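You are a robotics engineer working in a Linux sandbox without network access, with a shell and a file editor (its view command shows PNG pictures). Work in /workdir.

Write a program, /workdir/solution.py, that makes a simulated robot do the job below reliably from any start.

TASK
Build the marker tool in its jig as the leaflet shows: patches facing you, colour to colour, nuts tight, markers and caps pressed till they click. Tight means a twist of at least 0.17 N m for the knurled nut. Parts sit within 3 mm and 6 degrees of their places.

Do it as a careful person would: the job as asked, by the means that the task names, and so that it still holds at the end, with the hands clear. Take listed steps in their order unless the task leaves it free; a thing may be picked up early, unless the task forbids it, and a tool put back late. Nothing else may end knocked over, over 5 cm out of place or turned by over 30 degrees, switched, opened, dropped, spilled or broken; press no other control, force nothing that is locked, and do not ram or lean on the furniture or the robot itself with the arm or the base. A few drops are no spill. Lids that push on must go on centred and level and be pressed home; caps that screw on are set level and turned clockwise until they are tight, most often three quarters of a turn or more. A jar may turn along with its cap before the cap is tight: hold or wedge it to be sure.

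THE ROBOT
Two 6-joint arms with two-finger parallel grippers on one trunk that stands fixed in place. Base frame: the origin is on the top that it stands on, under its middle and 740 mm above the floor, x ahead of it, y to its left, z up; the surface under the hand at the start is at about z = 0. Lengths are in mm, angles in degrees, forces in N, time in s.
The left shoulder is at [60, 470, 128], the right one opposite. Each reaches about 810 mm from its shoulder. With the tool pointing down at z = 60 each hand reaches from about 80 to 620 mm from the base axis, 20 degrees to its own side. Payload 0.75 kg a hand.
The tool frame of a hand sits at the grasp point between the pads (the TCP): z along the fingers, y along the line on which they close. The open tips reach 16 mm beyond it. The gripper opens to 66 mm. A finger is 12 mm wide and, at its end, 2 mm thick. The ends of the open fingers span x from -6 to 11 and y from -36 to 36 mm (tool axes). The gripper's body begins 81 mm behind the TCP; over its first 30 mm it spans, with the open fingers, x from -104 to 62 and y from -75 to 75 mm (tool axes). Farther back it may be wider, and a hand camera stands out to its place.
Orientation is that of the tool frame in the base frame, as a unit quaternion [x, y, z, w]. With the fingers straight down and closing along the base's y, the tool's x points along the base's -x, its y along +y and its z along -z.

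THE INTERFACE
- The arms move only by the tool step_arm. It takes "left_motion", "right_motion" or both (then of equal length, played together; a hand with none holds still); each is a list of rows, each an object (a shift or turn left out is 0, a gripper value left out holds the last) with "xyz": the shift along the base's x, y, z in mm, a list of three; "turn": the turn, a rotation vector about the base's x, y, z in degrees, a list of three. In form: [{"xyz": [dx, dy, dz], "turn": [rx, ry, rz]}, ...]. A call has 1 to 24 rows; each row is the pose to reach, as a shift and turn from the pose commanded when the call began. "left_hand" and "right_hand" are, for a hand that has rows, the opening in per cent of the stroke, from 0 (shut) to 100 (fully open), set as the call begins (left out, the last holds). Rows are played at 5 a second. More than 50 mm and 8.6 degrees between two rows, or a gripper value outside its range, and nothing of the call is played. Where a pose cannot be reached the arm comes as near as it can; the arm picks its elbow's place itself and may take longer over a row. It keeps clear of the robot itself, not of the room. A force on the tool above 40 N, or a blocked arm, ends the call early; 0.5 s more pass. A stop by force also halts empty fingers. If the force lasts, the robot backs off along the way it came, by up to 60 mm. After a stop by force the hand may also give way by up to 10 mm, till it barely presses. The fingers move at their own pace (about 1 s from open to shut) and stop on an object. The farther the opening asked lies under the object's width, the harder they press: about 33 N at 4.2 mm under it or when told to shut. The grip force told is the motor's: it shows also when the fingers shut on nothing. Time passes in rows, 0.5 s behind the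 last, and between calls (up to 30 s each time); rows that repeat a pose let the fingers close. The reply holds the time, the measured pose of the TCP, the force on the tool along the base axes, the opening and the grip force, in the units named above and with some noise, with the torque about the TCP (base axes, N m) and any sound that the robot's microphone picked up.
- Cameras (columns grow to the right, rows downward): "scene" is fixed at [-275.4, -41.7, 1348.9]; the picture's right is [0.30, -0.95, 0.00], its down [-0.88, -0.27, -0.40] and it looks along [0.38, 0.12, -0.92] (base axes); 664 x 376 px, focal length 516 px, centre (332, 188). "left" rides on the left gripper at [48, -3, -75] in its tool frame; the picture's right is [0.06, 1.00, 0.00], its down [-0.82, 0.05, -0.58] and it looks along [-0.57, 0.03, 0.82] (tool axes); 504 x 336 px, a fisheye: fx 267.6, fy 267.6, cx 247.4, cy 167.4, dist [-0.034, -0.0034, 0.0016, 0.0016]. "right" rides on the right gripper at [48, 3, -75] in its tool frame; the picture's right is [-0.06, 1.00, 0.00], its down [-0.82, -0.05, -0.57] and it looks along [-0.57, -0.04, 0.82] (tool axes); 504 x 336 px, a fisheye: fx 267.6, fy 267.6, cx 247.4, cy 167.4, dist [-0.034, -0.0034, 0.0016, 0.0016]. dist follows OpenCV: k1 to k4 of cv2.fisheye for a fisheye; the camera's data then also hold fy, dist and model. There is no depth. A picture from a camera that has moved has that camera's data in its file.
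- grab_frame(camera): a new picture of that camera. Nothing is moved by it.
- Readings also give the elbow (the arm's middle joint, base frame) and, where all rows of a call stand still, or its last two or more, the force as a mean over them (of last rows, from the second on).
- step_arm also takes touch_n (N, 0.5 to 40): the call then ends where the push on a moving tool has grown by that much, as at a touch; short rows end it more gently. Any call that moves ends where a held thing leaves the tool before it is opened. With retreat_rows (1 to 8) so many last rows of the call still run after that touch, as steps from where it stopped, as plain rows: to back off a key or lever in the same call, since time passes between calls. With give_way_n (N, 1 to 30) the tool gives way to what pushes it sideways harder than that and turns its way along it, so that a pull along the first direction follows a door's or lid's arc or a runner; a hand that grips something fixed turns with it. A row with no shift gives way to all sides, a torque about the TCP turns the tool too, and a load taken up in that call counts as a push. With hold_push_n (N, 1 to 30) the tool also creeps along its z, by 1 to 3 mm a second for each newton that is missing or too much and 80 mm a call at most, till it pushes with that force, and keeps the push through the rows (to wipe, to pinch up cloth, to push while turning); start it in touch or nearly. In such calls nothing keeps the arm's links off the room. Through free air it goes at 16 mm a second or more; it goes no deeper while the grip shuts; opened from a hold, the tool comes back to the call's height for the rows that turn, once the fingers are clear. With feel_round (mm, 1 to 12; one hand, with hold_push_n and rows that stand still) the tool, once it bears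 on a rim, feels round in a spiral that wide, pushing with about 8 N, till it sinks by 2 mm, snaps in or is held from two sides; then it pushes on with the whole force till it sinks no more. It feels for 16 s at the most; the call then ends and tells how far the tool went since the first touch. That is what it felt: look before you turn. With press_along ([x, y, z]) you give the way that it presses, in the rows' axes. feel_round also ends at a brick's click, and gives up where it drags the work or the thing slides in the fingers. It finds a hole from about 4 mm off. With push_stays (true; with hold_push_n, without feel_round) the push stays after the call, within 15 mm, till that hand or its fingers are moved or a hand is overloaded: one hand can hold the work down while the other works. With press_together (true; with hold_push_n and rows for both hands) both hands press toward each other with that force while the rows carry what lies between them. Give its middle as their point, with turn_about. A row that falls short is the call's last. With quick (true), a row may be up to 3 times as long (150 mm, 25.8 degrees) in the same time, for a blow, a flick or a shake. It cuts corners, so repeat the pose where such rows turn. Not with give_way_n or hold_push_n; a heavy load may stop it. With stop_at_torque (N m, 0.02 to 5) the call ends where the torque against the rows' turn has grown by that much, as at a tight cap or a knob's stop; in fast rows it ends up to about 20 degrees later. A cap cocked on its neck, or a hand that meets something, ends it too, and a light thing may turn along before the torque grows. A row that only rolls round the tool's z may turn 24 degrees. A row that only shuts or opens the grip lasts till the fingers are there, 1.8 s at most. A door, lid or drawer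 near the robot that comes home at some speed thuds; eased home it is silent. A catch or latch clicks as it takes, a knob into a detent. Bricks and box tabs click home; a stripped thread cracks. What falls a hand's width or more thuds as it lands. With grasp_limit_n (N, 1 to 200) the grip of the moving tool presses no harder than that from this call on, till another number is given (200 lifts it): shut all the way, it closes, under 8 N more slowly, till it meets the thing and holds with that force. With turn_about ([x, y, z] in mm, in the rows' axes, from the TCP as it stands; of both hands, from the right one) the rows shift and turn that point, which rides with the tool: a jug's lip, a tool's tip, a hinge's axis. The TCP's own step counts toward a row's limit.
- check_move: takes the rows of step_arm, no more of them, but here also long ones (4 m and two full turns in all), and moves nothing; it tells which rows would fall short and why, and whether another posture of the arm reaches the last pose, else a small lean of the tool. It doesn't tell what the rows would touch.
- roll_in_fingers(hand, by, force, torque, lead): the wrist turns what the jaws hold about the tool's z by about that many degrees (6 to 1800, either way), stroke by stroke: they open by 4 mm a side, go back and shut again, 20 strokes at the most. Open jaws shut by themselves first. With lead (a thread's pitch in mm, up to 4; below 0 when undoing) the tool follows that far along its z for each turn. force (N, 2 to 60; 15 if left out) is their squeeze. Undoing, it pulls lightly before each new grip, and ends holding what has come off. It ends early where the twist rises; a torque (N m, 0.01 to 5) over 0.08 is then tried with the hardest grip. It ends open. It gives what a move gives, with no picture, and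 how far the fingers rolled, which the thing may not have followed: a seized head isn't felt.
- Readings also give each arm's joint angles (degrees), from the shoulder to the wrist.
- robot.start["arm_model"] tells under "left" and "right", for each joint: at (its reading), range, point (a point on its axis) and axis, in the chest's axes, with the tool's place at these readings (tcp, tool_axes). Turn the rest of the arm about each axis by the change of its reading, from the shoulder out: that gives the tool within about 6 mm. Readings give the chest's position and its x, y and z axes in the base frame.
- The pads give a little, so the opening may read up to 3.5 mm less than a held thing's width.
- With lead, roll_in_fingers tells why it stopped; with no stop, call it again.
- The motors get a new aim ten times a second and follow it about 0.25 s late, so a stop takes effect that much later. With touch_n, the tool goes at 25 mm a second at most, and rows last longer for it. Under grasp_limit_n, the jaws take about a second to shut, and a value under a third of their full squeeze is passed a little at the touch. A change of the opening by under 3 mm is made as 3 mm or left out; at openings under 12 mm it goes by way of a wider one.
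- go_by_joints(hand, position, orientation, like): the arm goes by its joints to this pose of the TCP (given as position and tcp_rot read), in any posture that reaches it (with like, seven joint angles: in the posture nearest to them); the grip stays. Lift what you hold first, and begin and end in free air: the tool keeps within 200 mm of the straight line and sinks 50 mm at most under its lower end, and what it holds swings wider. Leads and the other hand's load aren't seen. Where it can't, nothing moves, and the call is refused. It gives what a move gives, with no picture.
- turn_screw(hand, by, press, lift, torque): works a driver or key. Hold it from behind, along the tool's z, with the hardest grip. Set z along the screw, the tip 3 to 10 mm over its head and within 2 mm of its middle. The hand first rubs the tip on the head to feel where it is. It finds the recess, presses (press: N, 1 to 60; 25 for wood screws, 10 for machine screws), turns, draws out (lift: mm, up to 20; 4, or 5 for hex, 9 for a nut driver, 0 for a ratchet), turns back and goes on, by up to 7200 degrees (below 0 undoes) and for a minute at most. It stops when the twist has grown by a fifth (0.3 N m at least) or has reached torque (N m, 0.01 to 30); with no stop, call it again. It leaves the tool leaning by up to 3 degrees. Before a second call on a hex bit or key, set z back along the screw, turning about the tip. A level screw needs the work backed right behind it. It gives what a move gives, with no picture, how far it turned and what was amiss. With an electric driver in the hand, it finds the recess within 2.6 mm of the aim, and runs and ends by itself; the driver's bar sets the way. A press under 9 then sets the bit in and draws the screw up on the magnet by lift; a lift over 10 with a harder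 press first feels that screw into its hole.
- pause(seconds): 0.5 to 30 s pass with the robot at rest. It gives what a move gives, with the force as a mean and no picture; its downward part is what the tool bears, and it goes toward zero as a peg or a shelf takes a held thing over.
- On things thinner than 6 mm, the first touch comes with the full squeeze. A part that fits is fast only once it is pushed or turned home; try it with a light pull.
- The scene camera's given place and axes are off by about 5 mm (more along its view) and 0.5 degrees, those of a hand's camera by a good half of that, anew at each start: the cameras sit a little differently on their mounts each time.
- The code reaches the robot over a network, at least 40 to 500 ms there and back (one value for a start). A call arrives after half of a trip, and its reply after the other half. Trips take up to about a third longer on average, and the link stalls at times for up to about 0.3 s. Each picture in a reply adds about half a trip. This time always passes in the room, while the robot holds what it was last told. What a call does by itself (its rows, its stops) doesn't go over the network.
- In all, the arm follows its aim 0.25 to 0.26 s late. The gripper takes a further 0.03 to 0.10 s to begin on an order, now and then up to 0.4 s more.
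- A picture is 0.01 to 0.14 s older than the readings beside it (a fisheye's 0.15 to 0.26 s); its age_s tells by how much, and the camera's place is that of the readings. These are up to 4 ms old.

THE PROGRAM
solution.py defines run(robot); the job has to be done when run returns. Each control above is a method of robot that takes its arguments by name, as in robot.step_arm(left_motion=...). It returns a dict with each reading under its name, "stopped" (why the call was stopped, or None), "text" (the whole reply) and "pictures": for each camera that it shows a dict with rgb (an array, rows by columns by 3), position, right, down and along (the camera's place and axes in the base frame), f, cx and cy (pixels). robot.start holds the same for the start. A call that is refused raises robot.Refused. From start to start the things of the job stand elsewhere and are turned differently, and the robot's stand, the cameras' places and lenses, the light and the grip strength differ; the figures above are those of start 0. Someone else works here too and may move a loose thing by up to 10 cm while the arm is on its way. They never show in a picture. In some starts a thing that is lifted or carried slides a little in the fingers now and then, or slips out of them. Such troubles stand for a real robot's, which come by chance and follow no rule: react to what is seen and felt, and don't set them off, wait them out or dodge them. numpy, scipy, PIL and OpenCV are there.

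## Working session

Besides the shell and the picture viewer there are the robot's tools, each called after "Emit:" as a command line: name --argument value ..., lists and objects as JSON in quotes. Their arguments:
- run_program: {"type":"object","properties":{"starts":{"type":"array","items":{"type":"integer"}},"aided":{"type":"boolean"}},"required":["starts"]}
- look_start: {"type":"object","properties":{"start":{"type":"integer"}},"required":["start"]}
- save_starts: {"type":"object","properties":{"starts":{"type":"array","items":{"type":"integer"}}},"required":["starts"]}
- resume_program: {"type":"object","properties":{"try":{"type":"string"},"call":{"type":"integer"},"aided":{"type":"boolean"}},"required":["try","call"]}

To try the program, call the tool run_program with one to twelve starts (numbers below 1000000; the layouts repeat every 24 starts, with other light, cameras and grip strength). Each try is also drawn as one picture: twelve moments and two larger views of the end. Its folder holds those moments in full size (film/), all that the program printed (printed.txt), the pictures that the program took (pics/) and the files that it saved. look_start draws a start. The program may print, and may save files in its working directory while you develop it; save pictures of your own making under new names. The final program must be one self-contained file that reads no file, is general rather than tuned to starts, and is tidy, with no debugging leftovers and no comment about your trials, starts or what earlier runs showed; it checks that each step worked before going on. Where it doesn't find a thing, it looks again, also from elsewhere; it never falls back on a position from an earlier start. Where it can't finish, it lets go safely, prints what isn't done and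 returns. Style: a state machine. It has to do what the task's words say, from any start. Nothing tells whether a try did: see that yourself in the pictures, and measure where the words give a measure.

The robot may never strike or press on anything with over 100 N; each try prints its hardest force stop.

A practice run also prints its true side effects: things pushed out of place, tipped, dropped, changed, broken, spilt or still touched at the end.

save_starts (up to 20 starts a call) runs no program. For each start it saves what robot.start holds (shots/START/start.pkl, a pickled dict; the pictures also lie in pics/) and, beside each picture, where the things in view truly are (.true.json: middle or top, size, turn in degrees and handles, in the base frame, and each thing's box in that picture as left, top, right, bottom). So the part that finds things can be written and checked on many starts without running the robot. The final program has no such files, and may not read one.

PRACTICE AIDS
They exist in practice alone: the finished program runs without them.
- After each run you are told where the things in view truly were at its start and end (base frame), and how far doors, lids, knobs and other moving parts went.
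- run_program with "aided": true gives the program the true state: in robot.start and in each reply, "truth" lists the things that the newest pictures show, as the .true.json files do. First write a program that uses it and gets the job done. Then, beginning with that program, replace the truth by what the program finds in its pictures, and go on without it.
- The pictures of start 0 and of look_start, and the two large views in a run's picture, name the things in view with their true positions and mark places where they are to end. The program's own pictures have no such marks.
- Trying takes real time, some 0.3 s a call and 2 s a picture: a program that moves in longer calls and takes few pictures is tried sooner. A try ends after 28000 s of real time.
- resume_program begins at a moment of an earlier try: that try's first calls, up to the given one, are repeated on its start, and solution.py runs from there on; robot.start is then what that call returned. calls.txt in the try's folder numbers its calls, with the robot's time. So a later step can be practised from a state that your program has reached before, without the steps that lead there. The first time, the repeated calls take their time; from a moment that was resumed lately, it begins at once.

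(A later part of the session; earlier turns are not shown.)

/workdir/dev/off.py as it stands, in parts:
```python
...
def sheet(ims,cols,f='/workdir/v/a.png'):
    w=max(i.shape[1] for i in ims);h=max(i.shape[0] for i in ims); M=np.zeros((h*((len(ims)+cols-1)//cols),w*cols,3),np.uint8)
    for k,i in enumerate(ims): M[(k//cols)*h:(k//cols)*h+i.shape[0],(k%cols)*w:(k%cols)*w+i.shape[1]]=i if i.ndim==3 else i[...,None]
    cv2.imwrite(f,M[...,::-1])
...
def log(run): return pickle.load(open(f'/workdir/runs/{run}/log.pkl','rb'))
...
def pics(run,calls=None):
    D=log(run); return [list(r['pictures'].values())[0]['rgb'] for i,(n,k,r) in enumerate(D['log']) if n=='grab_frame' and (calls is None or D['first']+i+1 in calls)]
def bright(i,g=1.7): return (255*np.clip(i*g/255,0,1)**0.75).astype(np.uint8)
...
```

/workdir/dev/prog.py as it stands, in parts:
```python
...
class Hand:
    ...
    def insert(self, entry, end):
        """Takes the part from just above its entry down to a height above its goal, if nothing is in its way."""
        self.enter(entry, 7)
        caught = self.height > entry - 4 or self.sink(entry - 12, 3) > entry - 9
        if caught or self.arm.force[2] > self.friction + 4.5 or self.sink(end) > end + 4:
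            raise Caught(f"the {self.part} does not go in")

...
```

```bash
cd /workdir; cat dev/off.py; ls runs/060*; grep -nE "^(\[|trouble|  found|[a-z].*cost|  inspect)" runs/060_start148/printed.txt | cut -c1-150
```

```text
import sys,pickle,glob,time,types
import numpy as np
np.set_printoptions(suppress=True,precision=2,linewidth=170)
SRC=''.join(open(f).read() for f in sorted(glob.glob('/workdir/src/*.py')))
import os; open('/workdir/dev/prog.%d'%os.getpid(),'w').write(SRC); os.replace('/workdir/dev/prog.%d'%os.getpid(),'/workdir/dev/prog.py'); sys.path.insert(0,'/workdir/dev'); sys.dont_write_bytecode=True
import prog; from prog import *
def load(name):
    D=pickle.load(open(f'/workdir/runs/{name}/log.pkl','rb'))
    cell=types.SimpleNamespace(robot=types.SimpleNamespace(start=D['start']))
    arms=[Arm(cell,h) for h in('left','right')]; views=[]
    for n,(c,k,r) in enumerate(D['log']):
        if 'left_position' in r:
            for a in arms: a.take(r)
        if c=='grab_frame' and k['camera']!='scene':
            v=View(arms[k['camera']=='right'],r['pictures'][k['camera']]); v.call=n+1; v.truth=r.get('truth'); views.append(v)
    return arms,views,D
def sheet(ims,cols,f='/workdir/v/a.png'):
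    w=max(i.shape[1] for i in ims);h=max(i.shape[0] for i in ims); M=np.zeros((h*((len(ims)+cols-1)//cols),w*cols,3),np.uint8)
    for k,i in enumerate(ims): M[(k//cols)*h:(k//cols)*h+i.shape[0],(k%cols)*w:(k%cols)*w+i.shape[1]]=i if i.ndim==3 else i[...,None]
    cv2.imwrite(f,M[...,::-1])
def ortho(views,o,ex,ey,w,h,s=5,mincos=0.5,grid=10,gain=1.6):
    o,ex,ey=map(lambda a:np.array(a,float),(o,ex,ey)); n=np.cross(ex,ey)
    u,v=np.meshgrid((np.arange(int(w*s))+.5)/s-w/2,h/2-(np.arange(int(h*s))+.5)/s); P=o+u[...,None]*ex+v[...,None]*ey
    L=[sample(V.rgb,V.project(P),cv2.INTER_CUBIC) for V in views if unit(V.eye-o)@n>mincos]
    A=(255*np.clip(np.median(L,0)*gain/255,0,1)**0.75).astype(np.uint8)
    for x in np.arange(-(w//2//grid)*grid,w/2,grid):
        for y in np.arange(-(h//2//grid)*grid,h/2,grid): cv2.circle(A,(int((x+w/2)*s),int((h/2-y)*s)),1+int(x==0 and y==0),(255,255,0) if x and y else (255,0,0),-1)
    return A
def load19():
    arms,views,D=load('009_start19'); fixes,Ts=pickle.load(open('/workdir/dev/c19.pkl','rb'))
    for a,f in zip(arms,fixes): a.fix[:]=f
    for v in views: v.locate()
    for v,T in zip(views,Ts): v.set_pose(T)
    return arms,views,D
def crop(v,p,r=45,s=4,gain=1.7):
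    u=v.project(p) if len(p)==3 else np.array(p); M=np.array([[-s,0,(r+u[0])*s],[0,-s,(r+u[1])*s]])
    A=cv2.warpAffine(v.rgb,M,(2*r*s,2*r*s),flags=cv2.INTER_CUBIC)
    return (255*np.clip(A*gain/255,0,1)**0.75).astype(np.uint8),M
import os
def cal(name,n=None):
    arms,views,D=load(name); f=f'/workdir/runs/{name}/cal.pkl'; views=views[:n]
    if not os.path.exists(f):
        use=[a for a in arms if any(v.arm is a for v in views)]
        pts=calibrate(use,views); pickle.dump(([a.fix for a in arms],[v.T for v in views],pts),open(f,'wb'))
    fixes,Ts,pts=pickle.load(open(f,'rb'))
    for a,x in zip(arms,fixes): a.fix[:]=x
    for v,T in zip(views,Ts): v.locate(); v.set_pose(T)
    return arms,views,pts
RUNS=['010_start%d'%s for s in(29,32,41,47,33,36)]
def big(r): return [Thing(k,SHAPES[k],T) for k,T in pickle.load(open(f'/workdir/runs/{r}/big.pkl','rb'))]
def to_mine(r):
    from truth import truth
    TR=truth(int(r.split('start')[1])); B={t.kind:t for t in big(r)}
    a=np.array([[t for t in TR if t['name'].endswith(n)][0]['centre'][:2] for n in('housing','plate','orange marker')]); b=np.array([B[k].T[:2,3] for k in('housing','plate','marker rack')])
    A,Bc=a-a.mean(0),b-b.mean(0); th=np.arctan2((A[:,0]*Bc[:,1]-A[:,1]*Bc[:,0]).sum(),(A*Bc).sum()); R=about(2,np.degrees(th))
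    T=pose(np.r_[b.mean(0),0]-R@np.r_[a.mean(0),0],R)
    for t in TR: t['p']=place(T,t['centre'])
    return TR
import pickle as _pk
class _U(_pk.Unpickler):
    def persistent_load(s,k):
        return None if k=='robot' else {} if k=='cache' else SHAPES[k[6:]] if k.startswith('shape:') else getattr(prog,k[6:])
def state(run,n): return _U(open('/workdir/runs/%s/state%d.pkl'%(run,n),'rb')).load()
def log(run): return pickle.load(open(f'/workdir/runs/{run}/log.pkl','rb'))
def trace(run,a=0,b=None,side='left'):
    D=log(run); L=Linkage(side); k0=side=='right'; G=D['log']
    for i,(n,k,r) in list(enumerate(G))[a:b]:
        if side+'_position' not in r or n=='grab_frame': print(D['first']+i+1,n); continue
        T=pose(r[side+'_position'],Rotation.from_quat(r[side+'_tcp_rot']).as_matrix()); q=L.refine(np.delete(np.array(r[side+'_joint angles'],float),2),T)
        aim=G[min(i+1,len(G)-1)][2]['_arms'][k0]['aim_q']; L.fix=r['_arms'][k0]['fix']
        print(D['first']+i+1,n[:4],len(k.get(side+'_motion',[])),L.tool(q)[:3,3],'d',twist_between(T,L.nominal(aim)).round(1),'dq',aim-q,'F',np.array(r.get(side+'_mean force',r[side+'_force'])),r[side+'_width'],r['stopped'] or '')
def pics(run,calls=None):
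    D=log(run); return [list(r['pictures'].values())[0]['rgb'] for i,(n,k,r) in enumerate(D['log']) if n=='grab_frame' and (calls is None or D['first']+i+1 in calls)]
def bright(i,g=1.7): return (255*np.clip(i*g/255,0,1)**0.75).astype(np.uint8)
def plot(curves,w=420,h=320,title=''):
    A=np.full((h,w,3),255,np.uint8); al=np.vstack([np.c_[x,y] for x,y in curves]); lo,hi=al.min(0),al.max(0); hi=np.maximum(hi,lo+1e-6)
    f=lambda p:np.c_[20+(p[:,0]-lo[0])/(hi[0]-lo[0])*(w-40),h-20-(p[:,1]-lo[1])/(hi[1]-lo[1])*(h-50)].astype(np.int32)
    for k,(x,y) in enumerate(curves):
        P=f(np.c_[x,y]); col=[(200,0,0),(0,130,0),(0,0,220),(200,120,0),(150,0,150),(0,150,150)][k%6]; cv2.polylines(A,[P],False,col,1,cv2.LINE_AA)
        for p in P: cv2.circle(A,tuple(map(int,p)),2,col,-1)
    cv2.putText(A,'%s x %.2f..%.2f y %.2f..%.2f'%(title,lo[0],hi[0],lo[1],hi[1]),(5,15),0,0.45,(0,0,0),1,cv2.LINE_AA); return A
def views_of(run,c):
    """views of a run's pictures, by call number, with the calibration of cell c"""
    D=log(run); out={}
    for i,(n,k,r) in enumerate(D['log']):
        if 'left_position' in r:
            for a in c.arms: a.take(r)
        if n=='grab_frame': out[D['first']+i+1]=View(c.arms[k['camera']=='right'],r['pictures'][k['camera']])
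    return out
def drawn(v,th,r=45,s=4,gain=1.7,T=None):
    T=th.T if T is None else T; A,M=crop(v,place(T,th.shape.middle),r,s,gain)
    for u in edge_samples(v,th.shape,T,spacing=2.5)[1]: cv2.circle(A,tuple(int(x) for x in M@np.r_[u,1]),1,(255,0,0),-1)
    return A
runs/060_start148:
calls.txt
film
film.png
log.pkl
pics
printed.txt
solution.py
state129.pkl
state162.pkl
state198.pkl
state232.pkl
state266.pkl
state298.pkl
state330.pkl
state362.pkl
state390.pkl
state421.pkl
state45.pkl
state451.pkl
state486.pkl
state511.pkl
state532.pkl
state553.pkl
state578.pkl
state663.pkl
state69.pkl
state761.pkl
state786.pkl
state790.pkl
state800.pkl
state834.pkl
state859.pkl
state886.pkl
state98.pkl

runs/060_start188:
calls.txt
film
film.png
log.pkl
pics
printed.txt
solution.py
state111.pkl
state152.pkl
state188.pkl
state45.pkl
state61.pkl
3:[]
4:[45 t=69] housing
5:  inspect spring [259. 173.  25.] False 2 0.72
6:spring left aside cost 3.8 lean 0 40.4 40.4
13:[69 t=144] spring
14:housing left  cost 4.7 lean 0 54 54
29:[98 t=193] housing
30:  inspect spring [419.59 440.18  15.  ] False 2 0.69
31:spring left  cost 4.6 lean 0 40.4 40.4
44:trouble: the spring does not go in
47:[129 t=247] spring
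48:  inspect spring [420.22 440.16  15.  ] False 2 0.67
49:spring left  cost 4.6 lean 0 40.4 40.4
62:trouble: the spring does not go in
65:[162 t=301] spring
66:  inspect spring [421.09 440.72  15.  ] False 2 0.65
67:spring left  cost 4.6 lean 0 40.4 40.4
80:trouble: the spring does not go in
83:[198 t=357] spring
84:  inspect spring [421.99 440.9   15.  ] False 2 0.64
85:spring left  cost 4.6 lean 0 40.4 40.4
98:trouble: the spring does not go in
101:[232 t=413] spring
102:  inspect spring [423.49 440.55  15.  ] False 2 0.66
103:spring left  cost 4.6 lean 0 40.4 40.4
116:trouble: the spring does not go in
119:[266 t=468] spring
120:  inspect spring [424.13 440.67  15.  ] False 2 0.66
121:spring left  cost 4.6 lean 0 40.4 40.4
134:trouble: the spring does not go in
137:[298 t=521] spring
138:  inspect spring [425.33 440.77  15.  ] False 2 0.66
139:spring left  cost 4.6 lean 0 40.4 40.4
155:[330 t=572] spring
156:  inspect spring [ 41. 265.  15.] False 2 0.64
157:spring left  cost 5.0 lean 12 40.4 40.4
170:trouble: the spring does not go in
173:[362 t=624] spring
174:  inspect spring [ 39.56 264.44  15.  ] False 2 0.62
175:spring left  cost 5.0 lean 12 40.4 40.4
191:[390 t=666] spring
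192:  inspect spring [396. 267.  15.] False 2 0.7
193:spring left  cost 4.6 lean 0 40.4 40.4
206:trouble: the spring does not go in
209:[421 t=715] spring
210:  inspect spring [395.93 266.99  15.  ] False 2 0.72
211:spring left  cost 4.6 lean 0 40.4 40.4
224:trouble: the spring does not go in
227:[451 t=764] spring
228:  inspect spring [396.13 265.61  15.  ] False 2 0.68
229:spring left  cost 4.6 lean 0 40.4 40.4
245:[486 t=817] spring
246:teal plunger left  cost 4.5 lean 0 38 38
262:[511 t=852] teal plunger
263:purple plunger left  cost 4.5 lean 0 38 38
279:[532 t=883] purple plunger
280:orange plunger left  cost 4.8 lean 0 38 38
296:[553 t=915] orange plunger
297:plate left  cost 4.4 lean 0 54 54
313:[578 t=955] plate
314:nut left  cost 5.3 lean 0 43.2 43.2
346:[663 t=1103] nut
347:nut left  cost 5.8 lean 0 43.2 43.2
380:[761 t=1266] nut
381:teal marker left  cost 4.6 lean 15 31.4 31.4
400:[786 t=1304] teal marker
401:purple marker left  cost 15.1 lean 45 23.4 31.4
403:trouble: the purple marker is not where it was
404:[790 t=1311] purple marker
405:  found purple marker [ 249.07 -191.28   70.75]
406:[800 t=1330] purple marker
407:purple marker left  cost 21.1 lean 45 23.4 31.4
427:[834 t=1385] purple marker
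428:orange marker left  cost 6.5 lean 25 31.4 31.4
447:[859 t=1423] orange marker
448:  inspect teal cap 2 1.01 0.13969802020462713
449:teal cap right aside cost 5.7 lean 80 35.2 35.2
456:[886 t=1480] teal cap
457:  inspect teal cap 1 0.9 0.0
458:teal cap left  cost 16.6 lean 65 35.2 27.2
472:trouble: the teal cap does not go in
483:trouble: the teal cap does not go in
493:trouble: the teal cap does not go in
494:trouble: the left arm has no free way
495:trouble: the left arm has no free way
496:trouble: the left arm has no free way
497:trouble: the left arm has no free way
498:trouble: the left arm has no free way
499:trouble: the left arm has no free way
500:trouble: the left arm has no free way
501:trouble: the left arm has no free way
502:trouble: the left arm has no free way
503:trouble: the left arm has no free way
```

```bash
cd /workdir; sed -n '29,245p' runs/060_start148/printed.txt | grep -vE "^  (pick|inspect)" | cut -c1-140
```

```text
[98 t=193] housing
spring left  cost 4.6 lean 0 40.4 40.4
  grip 19.1 [ 0.89  0.81 -0.22 -0.58  0.39 -0.13]
  hold [-0.79  0.61 -0.    0.    0.    0.  ] 0.96 19.1
  hold [-0.36  0.72 -0.    0.    0.    0.  ] 0.85 19.1
  anchor [0.25 0.99 0.08] 0.64
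  anchor goal [ 1.58 -0.4   0.11] 4.59
  hold [-0.03  0.58 -0.01  0.    0.    0.  ] 0.79 19.1
  anchor [0.3  0.86 0.01] 0.64
  anchor goal [ 1.62 -0.42  0.15] 4.59
  aligned [ 0.2  -0.34 -0.14] [ 0.12  0.21 -0.49]
  enter 8.5 [ 0.99 -0.24 16.39  0.14  0.08 -0.49] [-5.3 11.  14. ]
trouble: the spring does not go in
  hold [-0.7   0.41  0.    0.    0.    0.  ] 0.58 19.1
  sink -0.3 [-0.27 -0.11 -0.2   0.    0.    0.11] [ 1.6 -0.7  4.3]
[129 t=247] spring
spring left  cost 4.6 lean 0 40.4 40.4
  grip 19.1 [-0.54  0.56 -0.5  -0.34  0.06 -0.13]
  hold [-0.05  0.51 -0.    0.    0.    0.  ] 0.98 19.1
  hold [ 0.69  0.57 -0.    0.    0.    0.  ] 0.88 19.1
  anchor [0.41 0.92 0.15] 0.64
  anchor goal [ 1.79 -0.49  0.24] 4.59
  hold [ 0.93  0.45 -0.    0.    0.    0.  ] 0.87 19.1
  anchor [0.35 0.85 0.05] 0.65
  anchor goal [ 1.72 -0.54  0.29] 4.81
  aligned [0.14 0.09 0.33] [ 0.26  0.11 -0.  ]
  enter 8.5 [ 0.68 -0.56 18.15  0.21  0.06 -0.  ] [-7.1 10.  15.9]
trouble: the spring does not go in
  hold [ 0.41  0.35 -0.    0.    0.    0.  ] 0.9 19.1
  sink -0.3 [-0.24  0.58  1.    0.11 -0.12 -0.  ] [ 0.3 -0.5  9.5]
[162 t=301] spring
spring left  cost 4.6 lean 0 40.4 40.4
  grip 19.1 [ 0.11 -0.2   0.71 -0.1  -0.27  0.33]
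  hold [-0.82  0.48 -0.    0.    0.    0.  ] 0.94 19.1
  hold [-0.23  0.54 -0.    0.    0.    0.  ] 0.82 19.1
  anchor [0.59 1.03 0.02] 0.63
  anchor goal [1.57 0.47 0.19] 4.38
  hold [-0.19  0.6  -0.    0.    0.    0.  ] 0.81 19.1
  anchor [ 0.54  0.83 -0.01] 0.64
  anchor goal [1.56 0.35 0.22] 4.49
  aligned [-0.26 -0.28 -0.19] [0.42 0.66 0.11]
  enter 8.5 [ 0.02 -0.07 17.33  0.29  0.53  0.11] [-4.2 10.5 15.3]
trouble: the spring does not go in
  hold [-0.51  0.43 -0.    0.    0.    0.  ] 0.42 19.1
  sink -0.3 [-0.18  0.16  0.29 -0.12 -0.22  0.12] [ 1.9 -0.6  9.6]
[198 t=357] spring
spring left  cost 4.6 lean 0 40.4 40.4
  grip 19.1 [-0.29 -0.05 -0.31  0.12  0.08  0.1 ]
  hold [-0.42  0.64  0.    0.    0.    0.  ] 0.97 19.1
  hold [-0.07  0.61  0.    0.    0.    0.  ] 0.88 19.1
  anchor [0.82 0.97 0.09] 0.64
  anchor goal [ 1.68 -2.11  0.3 ] 4.56
  hold [0.11 0.69 0.   0.   0.   0.  ] 0.91 19.1
  anchor [ 0.93  0.82 -0.1 ] 0.64
  anchor goal [ 1.76 -2.04  0.33] 4.56
  aligned [-0.2  -0.36  0.1 ] [ 0.5   0.15 -0.15]
  enter 8.5 [ 0.39 -0.65 16.92  0.37  0.19 -0.15] [-5.7  9.1 11.7]
trouble: the spring does not go in
  hold [0.58 0.71 0.   0.   0.   0.  ] 0.84 19.1
  sink -0.3 [ 0.47 -1.29  1.98 -0.01 -0.23 -0.11] [ 0.  -2.2 13. ]
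[232 t=413] spring
spring left  cost 4.6 lean 0 40.4 40.4
  grip 19.1 [ 0.03  0.23  0.57 -0.46  0.28 -0.02]
  hold [-0.84  0.48  0.    0.    0.    0.  ] 0.98 19.1
  hold [-0.55  0.61 -0.    0.    0.    0.  ] 0.86 19.1
  anchor [0.34 1.1  0.29] 0.62
  anchor goal [ 2.29 -0.28  0.26] 4.37
  hold [-0.54  0.49 -0.    0.    0.    0.  ] 0.95 19.1
  anchor [0.64 0.76 0.18] 0.63
  anchor goal [ 2.43 -0.43  0.25] 4.37
  aligned [ 0.32 -0.32 -0.03] [ 0.16  0.17 -0.03]
  enter 8.5 [ 0.21 -0.71 17.4   0.36  0.19 -0.04] [-4.7 10.9 13.3]
trouble: the spring does not go in
  hold [-0.91  0.46  0.    0.    0.    0.  ] 0.93 19.1
  sink -0.3 [ 0.84  0.12  0.1   0.    0.11 -0.  ] [ 1.7 -0.3  6.5]
[266 t=468] spring
spring left  cost 4.6 lean 0 40.4 40.4
  grip 19.1 [-0.14  0.46 -0.33 -0.34  0.06 -0.13]
  hold [-0.28  0.61 -0.    0.    0.    0.  ] 0.96 19.1
  hold [ 0.58  0.59 -0.    0.    0.    0.  ] 0.82 19.1
  anchor [0.82 1.   0.04] 0.65
  anchor goal [ 1.1  -1.41  0.18] 4.24
  hold [ 0.18  0.61 -0.    0.    0.    0.  ] 0.86 19.1
  anchor [0.96 1.07 0.09] 0.63
  anchor goal [ 1.07 -1.03  0.2 ] 4.45
  aligned [-0.22 -0.1  -0.12] [ 0.76  0.41 -0.08]
  enter 8.5 [ 0.16 -0.7  18.08  0.62  0.29 -0.08] [-3.   8.6 16.4]
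trouble: the spring does not go in
  hold [ 0.1   0.53 -0.    0.    0.    0.  ] 0.83 19.1
  sink -0.3 [ 0.2  0.1  0.8  0.   0.  -0. ] [ 1.7 -0.1  8.6]
[298 t=521] spring
spring left  cost 4.6 lean 0 40.4 40.4
  grip 19.1 [-0.41 -0.12 -0.22  0.02 -0.38  0.33]
  hold [-0.66  0.56 -0.    0.    0.    0.  ] 0.91 19.1
  hold [1.44 0.59 0.01 0.   0.   0.  ] 0.73 19.1
  anchor [0.93 0.97 0.26] 0.62
  anchor goal [1.57 0.91 0.16] 4.64
  hold [1.01 0.66 0.01 0.   0.   0.  ] 0.67 19.1
  anchor [0.76 0.71 0.11] 0.62
  anchor goal [1.73 0.93 0.39] 4.64
  aligned [-0.4  -0.17  1.09] [0.46 0.28 0.11]
  enter 8.5 [-1.38  0.06  9.22  1.49  1.09 -0.05] [-1.5  1.2  1.4]
  sink 3.5 [ 0.18 -0.14  4.    0.07 -0.07 -0.06] [ 5.2 -7.9  0.5]
  sink 0 [-0.83  0.3  -0.2  -0.09  0.09 -0.05] [-0.6 -1.7  4.4]
  glints True
[330 t=572] spring
spring left  cost 5.0 lean 12 40.4 40.4
  grip 19.5 [-0.37  0.03  0.12  0.01  0.15  0.03]
  hold [-0.01  1.11 -0.    0.    0.    0.  ] 0.51 19.5
  hold [0.4  1.18 0.08 0.   0.   0.  ] 0.41 19.5
  anchor [0.67 0.91 0.37] 0.64
  anchor goal [ 1.6  -0.4   0.91] 3.98
  hold [-0.47 -0.1  -0.1   0.    0.    0.  ] 0.31 19.5
  anchor [0.37 0.91 0.49] 0.64
  anchor goal [ 1.73 -0.42  0.72] 4.32
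  aligned [-0.26  0.14  0.46] [ 0.53  0.53 -0.01]
  enter 8.5 [-0.66 -0.67 12.99  0.68  0.86  0.04] [-0.8 -0.2  9.8]
trouble: the spring does not go in
  hold [0.31 0.4  0.07 0.   0.   0.  ] 0.4 19.1
  sink -0.3 [-0.44 -0.6  -0.01 -0.16  0.    0.  ] [ 1.3 -0.5 12.7]
[362 t=624] spring
spring left  cost 5.0 lean 12 40.4 40.4
  grip 19.1 [-0.18  0.26 -0.85  0.27  0.07 -0.03]
  hold [-0.25  0.71 -0.05  0.    0.    0.  ] 0.48 19.1
  hold [-0.4   1.01 -0.08  0.    0.    0.  ] 0.44 19.1
  anchor [0.36 1.02 0.2 ] 0.63
  anchor goal [ 1.54 -0.6   0.7 ] 4.29
  hold [-0.57  1.05 -0.11  0.    0.    0.  ] 0.39 19.1
  anchor [0.4  0.83 0.35] 0.66
  anchor goal [ 1.6  -0.51  0.74] 4.65
  aligned [-0.15  0.17 -0.43] [0.68 0.34 0.21]
  enter 8.5 [-0.53 -0.06 10.12  1.31  0.68 -0.06] [ 1.2 -0.7  3.6]
  sink 3.5 [-0.83  0.94  5.04 -0.35 -0.07  0.03] [  6.2 -11.3   0.8]
  sink 0 [ 0.16 -0.26  1.24 -0.2  -0.22 -0.15] [-0.6  0.5  2.7]
  glints True
[390 t=666] spring
spring left  cost 4.6 lean 0 40.4 40.4
  grip 19.1 [-0.18  0.04 -0.23  0.14  0.27  0.33]
  hold [0.22 0.64 0.   0.   0.   0.  ] 0.91 19.1
  hold [ 0.64  0.58 -0.    0.    0.    0.  ] 0.79 19.1
  anchor [-0.16  1.05  0.08] 0.62
  anchor goal [ 1.73 -0.15  0.4 ] 4.46
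  hold [0.28 0.6  0.   0.   0.   0.  ] 0.85 19.1
  anchor [-0.48  0.53  0.48] 0.65
  anchor goal [ 1.36 -0.13  0.85] 4.87
  aligned [-0.12 -0.39  0.14] [ 0.58  0.17 -0.38]
  enter 8.5 [ 0.25 -0.7  16.55  0.4   0.04 -0.22] [-3.2  8.8 12.2]
trouble: the spring does not go in
  hold [0.04 0.59 0.   0.   0.   0.  ] 0.75 19.1
  sink -0.3 [-0.13  0.9   0.61  0.03  0.26  0.  ] [ 0.  -0.8  4.2]
[421 t=715] spring
spring left  cost 4.6 lean 0 40.4 40.4
  grip 19.1 [-0.43 -0.07  0.29  0.03  0.07  0.08]
  hold [0.08 0.7  0.   0.   0.   0.  ] 0.86 19.1
  hold [0.34 0.81 0.   0.   0.   0.  ] 0.8 19.1
  anchor [-0.04  1.06  0.1 ] 0.63
  anchor goal [ 1.62 -0.24  0.38] 4.47
  hold [0.07 0.79 0.   0.   0.   0.  ] 0.86 19.1
  anchor [-0.2   0.8   0.25] 0.63
  anchor goal [ 1.65 -0.19  0.51] 4.47
  aligned [0.24 0.09 0.87] [ 0.54  0.22 -0.13]
  enter 8.5 [ 0.52 -0.51 16.47  0.54  0.25 -0.13] [-4.4 10.6 12.5]
trouble: the spring does not go in
  hold [-0.04  0.63  0.    0.    0.    0.  ] 0.84 19.1
  sink -0.3 [ 0.25 -0.56  0.09 -0.28 -0.23  0.16] [-1.3 -1.8  7.3]
[451 t=764] spring
spring left  cost 4.6 lean 0 40.4 40.4
  grip 19.1 [-0.17 -0.26 -0.52 -0.08 -0.14 -0.08]
  hold [ 0.1   0.64 -0.    0.    0.    0.  ] 0.8 19.1
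  hold [0.51 0.74 0.   0.   0.   0.  ] 0.76 19.1
  anchor [0.05 1.05 0.17] 0.59
  anchor goal [ 1.67  1.1  -0.33] 4.46
  hold [ 0.31  0.61 -0.    0.    0.    0.  ] 0.91 19.1
  anchor [-0.37  0.89  0.19] 0.6
  anchor goal [1.45 1.12 0.48] 4.46
  aligned [ 0.09  0.39 -0.39] [ 0.49 -0.05  0.03]
  enter 8.5 [-0.45  0.66  8.45  1.24  0.51  0.03] [-2.   3.5  0.7]
  sink 3.5 [-0.34  0.08  3.8   0.02  0.32 -0.13] [  4.7 -10.    0. ]
  sink 0 [-0.46 -0.21 -0.79  0.   -0.01 -0.21] [ 0.1 -0.4  4.8]
  glints True
[486 t=817] spring
```

```bash
cd /workdir; sed -n '447,510p' runs/060_start148/printed.txt | cut -c1-160; cat src/b_arm.py src/g_room.py
```

```text
[859 t=1423] orange marker
  inspect teal cap 2 1.01 0.13969802020462713
teal cap right aside cost 5.7 lean 80 35.2 35.2
  pick teal cap [-0.28 -0.07 -0.18  0.03 -0.41 -0.07] 1.01
  pick teal cap [-0.09 -0.12 -0.16  0.   -0.01 -0.19] 1.0
  grip 14.5 [-0.25 -0.62  0.47  0.1  -0.67 -0.26]
  hold [-1.09 -0.31 -1.27  0.03  0.38 -0.11] 0.85 14.5
  hold [-1.13 -0.14 -1.19 -0.03  0.4   0.19] 0.82 14.5
  sink -0.3 [ 0.32  1.    2.2   0.26  0.29 -0.21] [ 1.7  1.7 10.1]
[886 t=1480] teal cap
  inspect teal cap 1 0.9 0.0
teal cap left  cost 16.6 lean 65 35.2 27.2
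  pick teal cap [-0.56  0.94  1.47  0.27  0.26  0.17] 1.02
  pick teal cap [ 0.34 -0.13  0.16 -0.06 -0.06  0.06] 0.94
  grip 14.2 [-1.53 -0.32  1.41  0.14 -0.03 -0.11]
  hold [ 1.65  0.88 -5.35 -0.12  6.19  0.34] 0.8 14.2
  hold [ 0.15 -0.05 -0.55  0.1   0.14 -0.29] 0.71 14.2
  anchor [-0.01  3.56  1.38] 0.48
  anchor goal [ 0.97 -3.45 -0.  ] 6.0
  hold [ 0.12 -0.   -0.08  0.01  0.31 -0.04] 0.69 14.2
  anchor [-0.01  3.48  1.24] 0.28
  anchor goal [ 0.9 -3.4 -0. ] 6.0
  aligned [ 0.26  0.02 13.02] [0.04 0.16 0.27]
  enter 13 [ 3.17 -2.56 15.08  2.01  2.85  0.11] [-3.2  2.5 13. ]
  sink 8 [ 0.39 -0.83 15.4  -0.82 -0.32  0.1 ] [ 7.8 -5.6 12. ]
trouble: the teal cap does not go in
  hold [ 5.99 -0.13 -4.25 -0.09  6.5   0.37] 0.46 14.5
  anchor [-0.01  2.26  1.26] 0.45
  anchor goal [ 0.58 -2.2  -0.  ] 3.75
  hold [ 0.15 -0.03 -0.08  0.01  0.   -0.07] 0.32 14.5
  anchor [-0.02  2.22  1.77] 0.48
  anchor goal [ 0.6  -2.14 -0.  ] 3.75
  aligned [ 0.35 -0.03 -1.11] [0.46 0.02 0.57]
  enter 13 [ 0.88 -0.59 11.89  1.21  0.9   0.58] [-3.3  2.2  2.5]
  sink 8 [ 0.24 -1.21 10.52 -0.51 -0.07  0.16] [10.2 -6.2  1.1]
  sink 4 [-0.62 -1.7  10.27 -1.24 -0.01 -0.01] [ 3.1 -1.1 13.4]
trouble: the teal cap does not go in
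  hold [10.8   0.86 -2.72 -0.09  9.67  1.45] 0.44 14.2
  anchor [-0.    2.49  1.57] 0.47
  anchor goal [ 1.6  -2.15 -0.  ] 3.51
  hold [ 1.74  0.77 -0.27 -0.16  0.65  1.44] 0.3 14.2
  anchor [0.01 2.55 1.75] 0.35
  anchor goal [ 1.61 -2.23 -0.  ] 3.51
  aligned [-0.02  0.13 -0.37] [-0.54 -0.07  0.2 ]
  enter 13 [ 0.03 -0.74 14.6   0.12  0.88  0.2 ] [-7.3  6.4  3.6]
  sink 8 [-0.15 -1.8  14.31 -1.24  0.61  0.11] [ 5.7 -2.5 12.7]
trouble: the teal cap does not go in
trouble: the left arm has no free way
trouble: the left arm has no free way
trouble: the left arm has no free way
trouble: the left arm has no free way
trouble: the left arm has no free way
trouble: the left arm has no free way
trouble: the left arm has no free way
trouble: the left arm has no free way
trouble: the left arm has no free way
trouble: the left arm has no free way
  hold [-0.29 -0.17 -0.12  0.05 -0.05 -1.11] 0.19 14.2
  sink -0.3 [ 0.47 -1.43  2.86 -0.48 -0.04  0.09] [ 0.3 -2.7  8.1]
not done: teal cap, purple cap, orange cap
real 1003 s cpu 156 s


# -------------------------------------------------------------------- motion

# How far each joint trails its aim: an offset, its sag for 100 mm of its load's lever, its friction, and
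# the friction's growth with that lever. The values are refined as the arm moves.
LAG = np.array([[0, 0, 0.17, 0], [0.1, -0.36, 0.22, 0.21], [0.1, -0.18, 0.2, 0.09],
                [0, 0, 0.12, 0], [-0.05, -0.15, 0.22, 0], [0, 0, 0.2, 0]])
LAG_SPREAD = np.array([[0.1, 0, 0.08, 0], [0.15, 0.15, 0.1, 0.08], [0.15, 0.07, 0.1, 0.04],
                       [0.1, 0.2, 0.07, 0], [0.1, 0.2, 0.08, 0.1], [0.1, 0, 0.08, 0]])
GIVE = np.array([0.3, 0.3, 0.13, 0.3, 0.15, 3.5])  # degrees for each N m
BEARING = 13.0  # N upward, more than the joints' friction feigns
SCATTER = 0.08  # degrees by which a joint that is driven is apt to miss


def least_step(J, miss):
    """The joint step that best takes away a miss. It drives few joints, since each that is driven scatters."""
    options = []
    for driven in itertools.product((0, 1), repeat=6):
        A = J * driven
        step = np.linalg.solve(A.T @ A + 1e-4 * np.eye(6), A.T @ miss)
        options.append((norm(miss - A @ step) ** 2 + norm(SCATTER * A) ** 2, step))
    return min(options, key=lambda option: option[0])[1]


class Arm(Linkage):
    """Moves one arm in true coordinates, making up for its joints' friction."""

    def __init__(self, cell, side):
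        super().__init__(side)
        self.cell, self.side = cell, side
        self.lag_model, self.lag_doubt = LAG.copy(), np.array([np.diag(spread ** 2) for spread in LAG_SPREAD])
        self.way = np.zeros(6)
        self.reading_bias, self.cast = [], np.zeros(2, np.float32)
        self.q = self.width = self.force = self.torque = self.read = None
        self.take(cell.robot.start)
        self.aim = self.aim_q = self.astray = None
        self.forget_aim()
        self.opening, self.load, self.hold = 100.0, None, None

    def take(self, reply):
        get = lambda name: reply[f"{self.side}_{name}"]
        self.read = pose(get("position"), Rotation.from_quat(get("tcp_rot")).as_matrix())
        self.q = self.refine(np.delete(np.array(get("joint angles"), float), 2), self.read)
        self.width = get("width")
        self.force = np.array(reply.get(f"{self.side}_mean force", get("force")))
        self.torque = np.array(get("ft_torque"))

    @property
    def T(self):
        return self.tool(self.q)

    def forget_aim(self):
        """After a stop or a push the robot aims somewhere near the pose that it measures."""
        self.aim, self.aim_q, self.astray = self.read, self.q.copy(), True

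    def renew_aim(self):
        """Gives the robot a known aim again, where the arm stands in free air."""
        q = self.q + self.lag(self.q, 0)
        T = self.nominal(q)
        try:
            reply = self.cell.call("go_by_joints", hand=self.side, position=T[:3, 3].tolist(),
                                   orientation=Rotation.from_matrix(T[:3, :3]).as_quat().tolist(),
                                   like=np.insert(q, 2, 0).tolist())
        except self.cell.robot.Refused:
            return
        if reply["stopped"]:
            self.forget_aim()
        else:
            self.aim, self.aim_q, self.astray = T, q, False

    def rows(self, poses):
        twists = [twist_between(self.aim, T) for T in poses]
        return [{"xyz": t[:3].tolist(), "turn": t[3:].tolist()} for t in twists]

    def play(self, aims, width=None, **options):
        """Commands joint aims as they are, row by row. Returns the last reply."""
        if width is not None:
            self.opening = float(np.clip(width / 0.66, 0, 100))
            options[f"{self.side}_hand"] = self.opening
        reply = None
        for first in range(0, len(aims), 24):
            part = aims[first:first + 24]
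            poses = [self.nominal(q) for q in part]
            reply = self.cell.call("step_arm", **{f"{self.side}_motion": self.rows(poses)}, **options)
            if reply["stopped"] or "out of reach" in reply["text"]:
                self.forget_aim()
                reply["stopped"] = reply["stopped"] or "out of reach"
                break
            self.aim, self.aim_q = poses[-1], part[-1]
        return reply

    def subdivide(self, aims, speed):
        """Joint aims with rows put in so that no step is longer than speed allows."""
        out, last = [], self.aim_q
        for q in aims:
            fine = [self.nominal(last + (q - last) * t) for t in np.linspace(0, 1, 5)]
            steps = [twist_between(a, b) for a, b in zip(fine, fine[1:])]
            need = 4 * max(max(norm(s[:3]) / speed, norm(s[3:]) / 7.6) for s in steps)
            count = max(1, math.ceil(max(need, np.abs(q - last).max() / 12)))
            out += [last + (q - last) * (i + 1) / count for i in range(count)]
            last = q
        return out

    def lag_terms(self, q, way):
        T, points, axes = self.chain(q)
        masses = ((points[2], 0.2 * (np.arange(6) < 2)), (points[3], 0.2), (points[3] + 100 * T[:3, 2], 0.6))
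        lever = sum(share * (np.cross(EZ, at - points) * axes).sum(1) for at, share in masses) / 100
        return np.c_[np.ones(6), lever, way * np.ones(6), way * np.abs(lever)]

    def lag(self, q, way):
        """How far the aims lie from joints that turn up (1) or down (-1), or rest free of friction (0)."""
        return (self.lag_terms(q, way) * self.lag_model).sum(1)

    def lead(self, path):
        """The aims that bring the joints along a path in spite of their friction."""
        aims, last = [], self.q
        for q in path:
            moving = np.abs(q - last) > 0.04
            self.way = np.where(moving, np.sign(q - last), self.way)
            last = np.where(moving, q, last)
            aims.append(last + self.lag(q, self.way * moving))
        return aims

    def follow(self, path, speed=42.0, rest=1, free=True):
        """Goes through joint readings. In free air it learns how far the joints trail."""
        before = self.q if len(path) < 2 else path[-2]
        aims = self.subdivide(self.lead(path), speed)
        reply = self.play(aims + aims[-1:] * rest)
        if not free:
            return
        if reply["stopped"]:
            raise Trouble(f"the {self.side} arm was stopped: {reply['stopped']}")
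        if rest and norm(self.miss(self.tool(path[-1]))) > 30:
            self.forget_aim()
            raise Trouble(f"the {self.side} arm did not get where it was sent")
        if self.astray:
            self.renew_aim()
        elif rest:
            self.learn(np.abs(path[-1] - before) > 0.08)

    def learn(self, driven):
        """Takes note of how far the joints that were driven now trail."""
        terms, surprise = self.lag_terms(self.q, self.way), self.aim_q - self.q - self.lag(self.q, self.way)
        for j in np.flatnonzero(driven):
            doubt = self.lag_doubt[j]
            doubt[0, 0] += 0.04 ** 2 + 0.1 * min(max(abs(surprise[j]) - 0.3, 0), 0.5) ** 2
            gain = doubt @ terms[j] / (terms[j] @ doubt @ terms[j] + 0.15 ** 2)
            self.lag_model[j] += gain * np.clip(surprise[j], -0.8, 0.8)
            doubt -= np.outer(gain, terms[j] @ doubt)

    def line(self, T, start=None, step=20.0):
        """Joint readings along the straight line to T, or None where there are none."""
        q = self.q if start is None else start
        first = self.tool(q)
        twist = twist_between(first, T)
        count = max(1, math.ceil(max(norm(twist[:3]) / step, norm(twist[3:]) / 6)))
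        path = []
        for i in range(count):
            new = self.solve(twisted(first, twist * (i + 1) / count), q)
            if new is None or np.abs(new - q).max() > 45:
                return None
            path.append(new)
            q = new
        return path

    def move(self, T, speed=30.0, **options):
        path = self.line(T, step=0.8 * speed)
        if path is None:
            raise Trouble(f"the {self.side} arm has no straight way")
        self.follow(path, speed + 14, **options)

    def miss(self, T, point=(0, 0, 0)):
        """How far a point of the tool is from where it would be with the tool at T."""
        return place(T, point) - place(self.T, point)

    def settle(self, T, point=(0, 0, 0), side=0.5, height=1.0, tries=6, yaw=1.5):
        """Corrects the pose until the tool's point is within the given bounds, or rises off what it bears on."""
        bounds = np.array([side, side, height, 1.2, 1.2, yaw])
        for _ in range(tries):
            if self.force[2] > BEARING:
                T = shifted(T, (height + 0.3 - self.miss(T, point)[2]) * EZ)
            miss = np.r_[self.miss(T, point), twist_between(self.T, T)[3:]] / bounds
            if max(norm(miss[:2]), *np.abs(miss[2:])) < 1:
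                return
            self.follow([self.q + least_step(self.jacobian(self.q, place(self.read, point)) / bounds[:, None], miss)])

    def swing(self, point, rise):
        """The joint step that raises a point of the tool by the shoulder alone."""
        return rise / self.jacobian(self.q, place(self.read, point))[2, 1] * (np.arange(6) == 1)

    def bend(self, force, point):
        """How far the joints' aims have to lie beyond a touch for the tool to press with a force at a point."""
        return GIVE * (np.degrees(self.jacobian(self.q, point)[:3]).T @ force) / 1000

    def grip(self, width, rows=1, **options):
        """Works the fingers with the joints aimed at the middle of their friction, where they don't creep."""
        self.play([self.q + self.lag(self.q, 0)] * rows, width, **options)


# ------------------------------------------------------------- keeping clear

FINGER_STATIONS = np.array([16, 10, 4, -3, -11, -20, -30, -42, -55, -72])
STRAYS = 43.0
FOOT_ZONE, POLE_ZONE = turned_shape((0, 86, 115)), turned_shape((0, 46, 53), (46, 900, 35))


def body_balls(arm, q, width):
    """Balls (x, y, z, radius) that cover an arm with its hand. The fingers are points and come first."""
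    T, points, axes = arm.chain(q + arm.fix[:6])
    fingers = finger_points(width, FINGER_STATIONS).reshape(-1, 3)
    hand = np.vstack([np.c_[fingers, np.zeros(len(fingers))], HAND_BALLS])
    hand[:, :3] = place(T, hand[:, :3])
    shoulder, elbow, wrist = points[1:4]
    corner = shoulder + turn(-axes[1] * 11.31) @ (elbow - shoulder) * 0.98
    links = [(*(elbow + t * (wrist - elbow)), 36) for t in np.linspace(0.1, 0.9, 6)]
    links += [(*(p + side * 33 * axes[1]), 24) for p in (corner, elbow) for side in (-1, 1)]
    return np.vstack([hand, links]) + np.r_[arm.fix[12:], 0]


def guard_gap(arm, q, width):
    """How far the hand is from the zones round its arm's foot and the pole, which the robot guards by its readings."""
    gap, at = math.inf, arm.nominal(q)[:3, 3]
    for zone, middle, size in ((FOOT_ZONE, arm.shoulder * (1, 1, 0), 300), (POLE_ZONE, np.zeros(3), 230)):
        if norm((at - middle)[:2]) < size:
            balls = body_balls(arm, q - arm.fix[:6], width)
            gap = min(gap, (zone.distance(balls[:, :3] - arm.fix[12:] - middle) - balls[:, 3]).min())
    return gap


def fixed_things():
    """The robot's pole and the arms' feet."""
    foot = turned_shape((0, 22, 112), (22, 150, 66))
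    return [Thing("pole", turned_shape((0, 44, 52), (44, 900, 39)), pose()),
            Thing("foot", foot, pose((60, 470, 0))), Thing("foot", foot, pose((60, -470, 0)))]


class Room:
    """What the hands have to keep clear of."""

    def __init__(self):
        self.things = fixed_things()
        self.wall = 595.0
        self.cramped = False  # whether grasps may be planned without a margin
        self.shunned = []  # poses of the tool at which taking a part has failed

    def standing(self, *skip):
        return [t for t in self.things if t.T is not None and t not in skip]

    def gaps(self, balls, skip=()):
        """Each ball's distance from the nearest thing, up to 40 mm."""
        centres, radii = balls[:, :3], balls[:, 3]
        gaps = np.minimum(self.wall - centres[:, 1] - radii, 40.0)
        things = self.standing(*skip)
        middles, sizes = np.array([t.middle for t in things]), np.array([t.shape.radius for t in things])
        near = np.linalg.norm(centres - middles[:, None], axis=2) < sizes[:, None] + radii + 40
        for thing, which in zip(things, near):
            if which.any():
                gaps[which] = np.minimum(gaps[which], thing.distance(centres[which]) - radii[which])
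        return gaps

    def clearance(self, arm, q, width):
        """How far an arm and its load are from everything, and from the layer where strays and lost parts may be."""
        balls = body_balls(arm, q, width)
        if arm.load is not None:
            hull = place(arm.tool(q) @ arm.hold, arm.load.shape.hull)
            balls = np.vstack([balls, np.c_[hull, np.zeros(len(hull))]])
        strays = max([STRAYS] + [t.shape.rims[:, 2].max() + 13 for t in self.things if t.T is None])
        return min(self.gaps(balls, [arm.load]).min(), (balls[:, 2] - balls[:, 3]).min() - strays, guard_gap(arm, q, width))

    def leg_is_free(self, arm, a, b, width, needs):
        """Whether the joints can go straight from a to b. needs gives the room wanted at a point."""
        ends = arm.tool(a)[:3, 3], arm.tool(b)[:3, 3]
        count = math.ceil(max(norm(ends[0] - ends[1]) / 18, np.abs(b - a).max() / 5, 1))
        for i in sorted(range(1, count + 1), key=lambda i: -(i & -i)):
            q = a + (b - a) * i / count
            if self.clearance(arm, q, width) < needs(q):
                return False
        return True

    def way(self, arm, goal, width, thorough=True):
        """Joint readings that lead to the goal through free air, or None."""
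        ends = [(arm.tool(q)[:3, 3], self.clearance(arm, q, width)) for q in (arm.q, goal)]
        for most, growth in ((18.0, 0.12), (9.0, 0.04))[:1 + thorough]:
            def needs(q):
                at = arm.tool(q)[:3, 3]
                return min([most] + [room - 2 + growth * norm(at - end) for end, room in ends])

            def free(a, b):
                key = a.tobytes() + b.tobytes()
                if key not in known:
                    known[key] = self.leg_is_free(arm, a, b, width, needs)
                return known[key]

            known = {}
            way = plain_way(arm, goal, free)
            if way is not None:
                return way
        return grown_way(arm.q, goal, free) if thorough else None


def detours(arm, q):
    """Joint readings above and beside q."""
    T = arm.tool(q)
    out = unit((T[:3, 3] - arm.shoulder) * (1, 1, 0))
    steps = ((50, 0), (110, 0), (60, 60), (60, -60), (170, 0), (130, 110), (130, -110), (0, 90))
    found = [arm.solve(shifted(T, up * EZ + away * out), q) for up, away in steps]
    return [new for new in found if new is not None] + [q - (0, lift, 0, 0, 0, 0) for lift in (8, 16) if q[1] > 0]


def plain_way(arm, goal, free):
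    """The shortest of the ways over a few likely points whose legs are all free."""
    start = arm.q
    if free(start, goal):
        return [goal]
    firsts = [q for q in detours(arm, start) if free(start, q)]
    lasts = [q for q in detours(arm, goal) if free(q, goal)]
    high = [np.r_[max(q[0], 20), -5, 85, 0, 90, q[5]] for q in (start, goal, (start + goal) / 2)]
    ways = [[q] for q in firsts + lasts + detours(arm, (start + goal) / 2) + high] + [[a, b] for a in firsts for b in lasts]
    ways += [[a, m, b] for a in firsts[:2] for m in high for b in lasts[:2]]
    length = lambda way: np.abs(np.diff([start, *way, goal], axis=0)[:, :5]).sum() + 15 * len(way)
    for way in sorted(ways, key=length):
        if all(free(a, b) for a, b in zip([start] + way, way + [goal])):
            return way + [goal]
    return None


def grown_way(start, goal, free):
    """A way found by growing random trees from both ends till they can be joined, or None."""
    random, trees = np.random.default_rng(0), ([[start]], [[goal]])
    low = np.maximum(np.minimum(start, goal) - (30, 40, 40, 30, 30, 30), JOINT_RANGE[:, 0] + 5)
    high = np.minimum(np.maximum(start, goal) + (30, 10, 25, 30, 30, 30), JOINT_RANGE[:, 1] - 5)
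    nearest = lambda tree, q: min(tree, key=lambda branch: norm(branch[-1] - q))
    for n in range(500):
        aim = random.uniform(low, high)
        branch = nearest(trees[n % 2], aim)
        new = branch[-1] + unit(aim - branch[-1]) * random.uniform(4, 25)
        if new[4] > 12 and free(branch[-1], new):
            trees[n % 2].append(branch + [new])
            other = nearest(trees[1 - n % 2], new)
            if free(new, other[-1]):
                way = (branch + [new] + other[::-1])[::1 - 2 * (n % 2)]
                short = [0]
                while short[-1] < len(way) - 1:
                    at = short[-1]
                    short.append(next((k for k in range(len(way) - 1, at + 1, -1) if free(way[at], way[k])), at + 1))
                return [way[k] for k in short[1:]]
    return None
```

```bash
cd /workdir; cat > /tmp/a.py <<'E'
import sys; sys.path.insert(0,'/workdir/dev')
from off import *
run='060_start148'
D=log(run)
calls=[D['first']+i+1 for i,(n,k,r) in enumerate(D['log']) if n=='grab_frame' and D['first']+i+1>=859]
print(calls)
P=pics(run,calls)
ims=[]
for c,p in zip(calls,P):
    a=bright(p).copy(); cv2.putText(a,str(c),(5,20),0,0.7,(255,255,0),2); ims.append(a)
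sheet(ims[:12],4)
E
python3 /tmp/a.py
```

```text
[859, 863, 866, 870, 872, 877, 881, 890, 893, 895, 899, 902, 905, 921, 924, 936, 938, 959]
```

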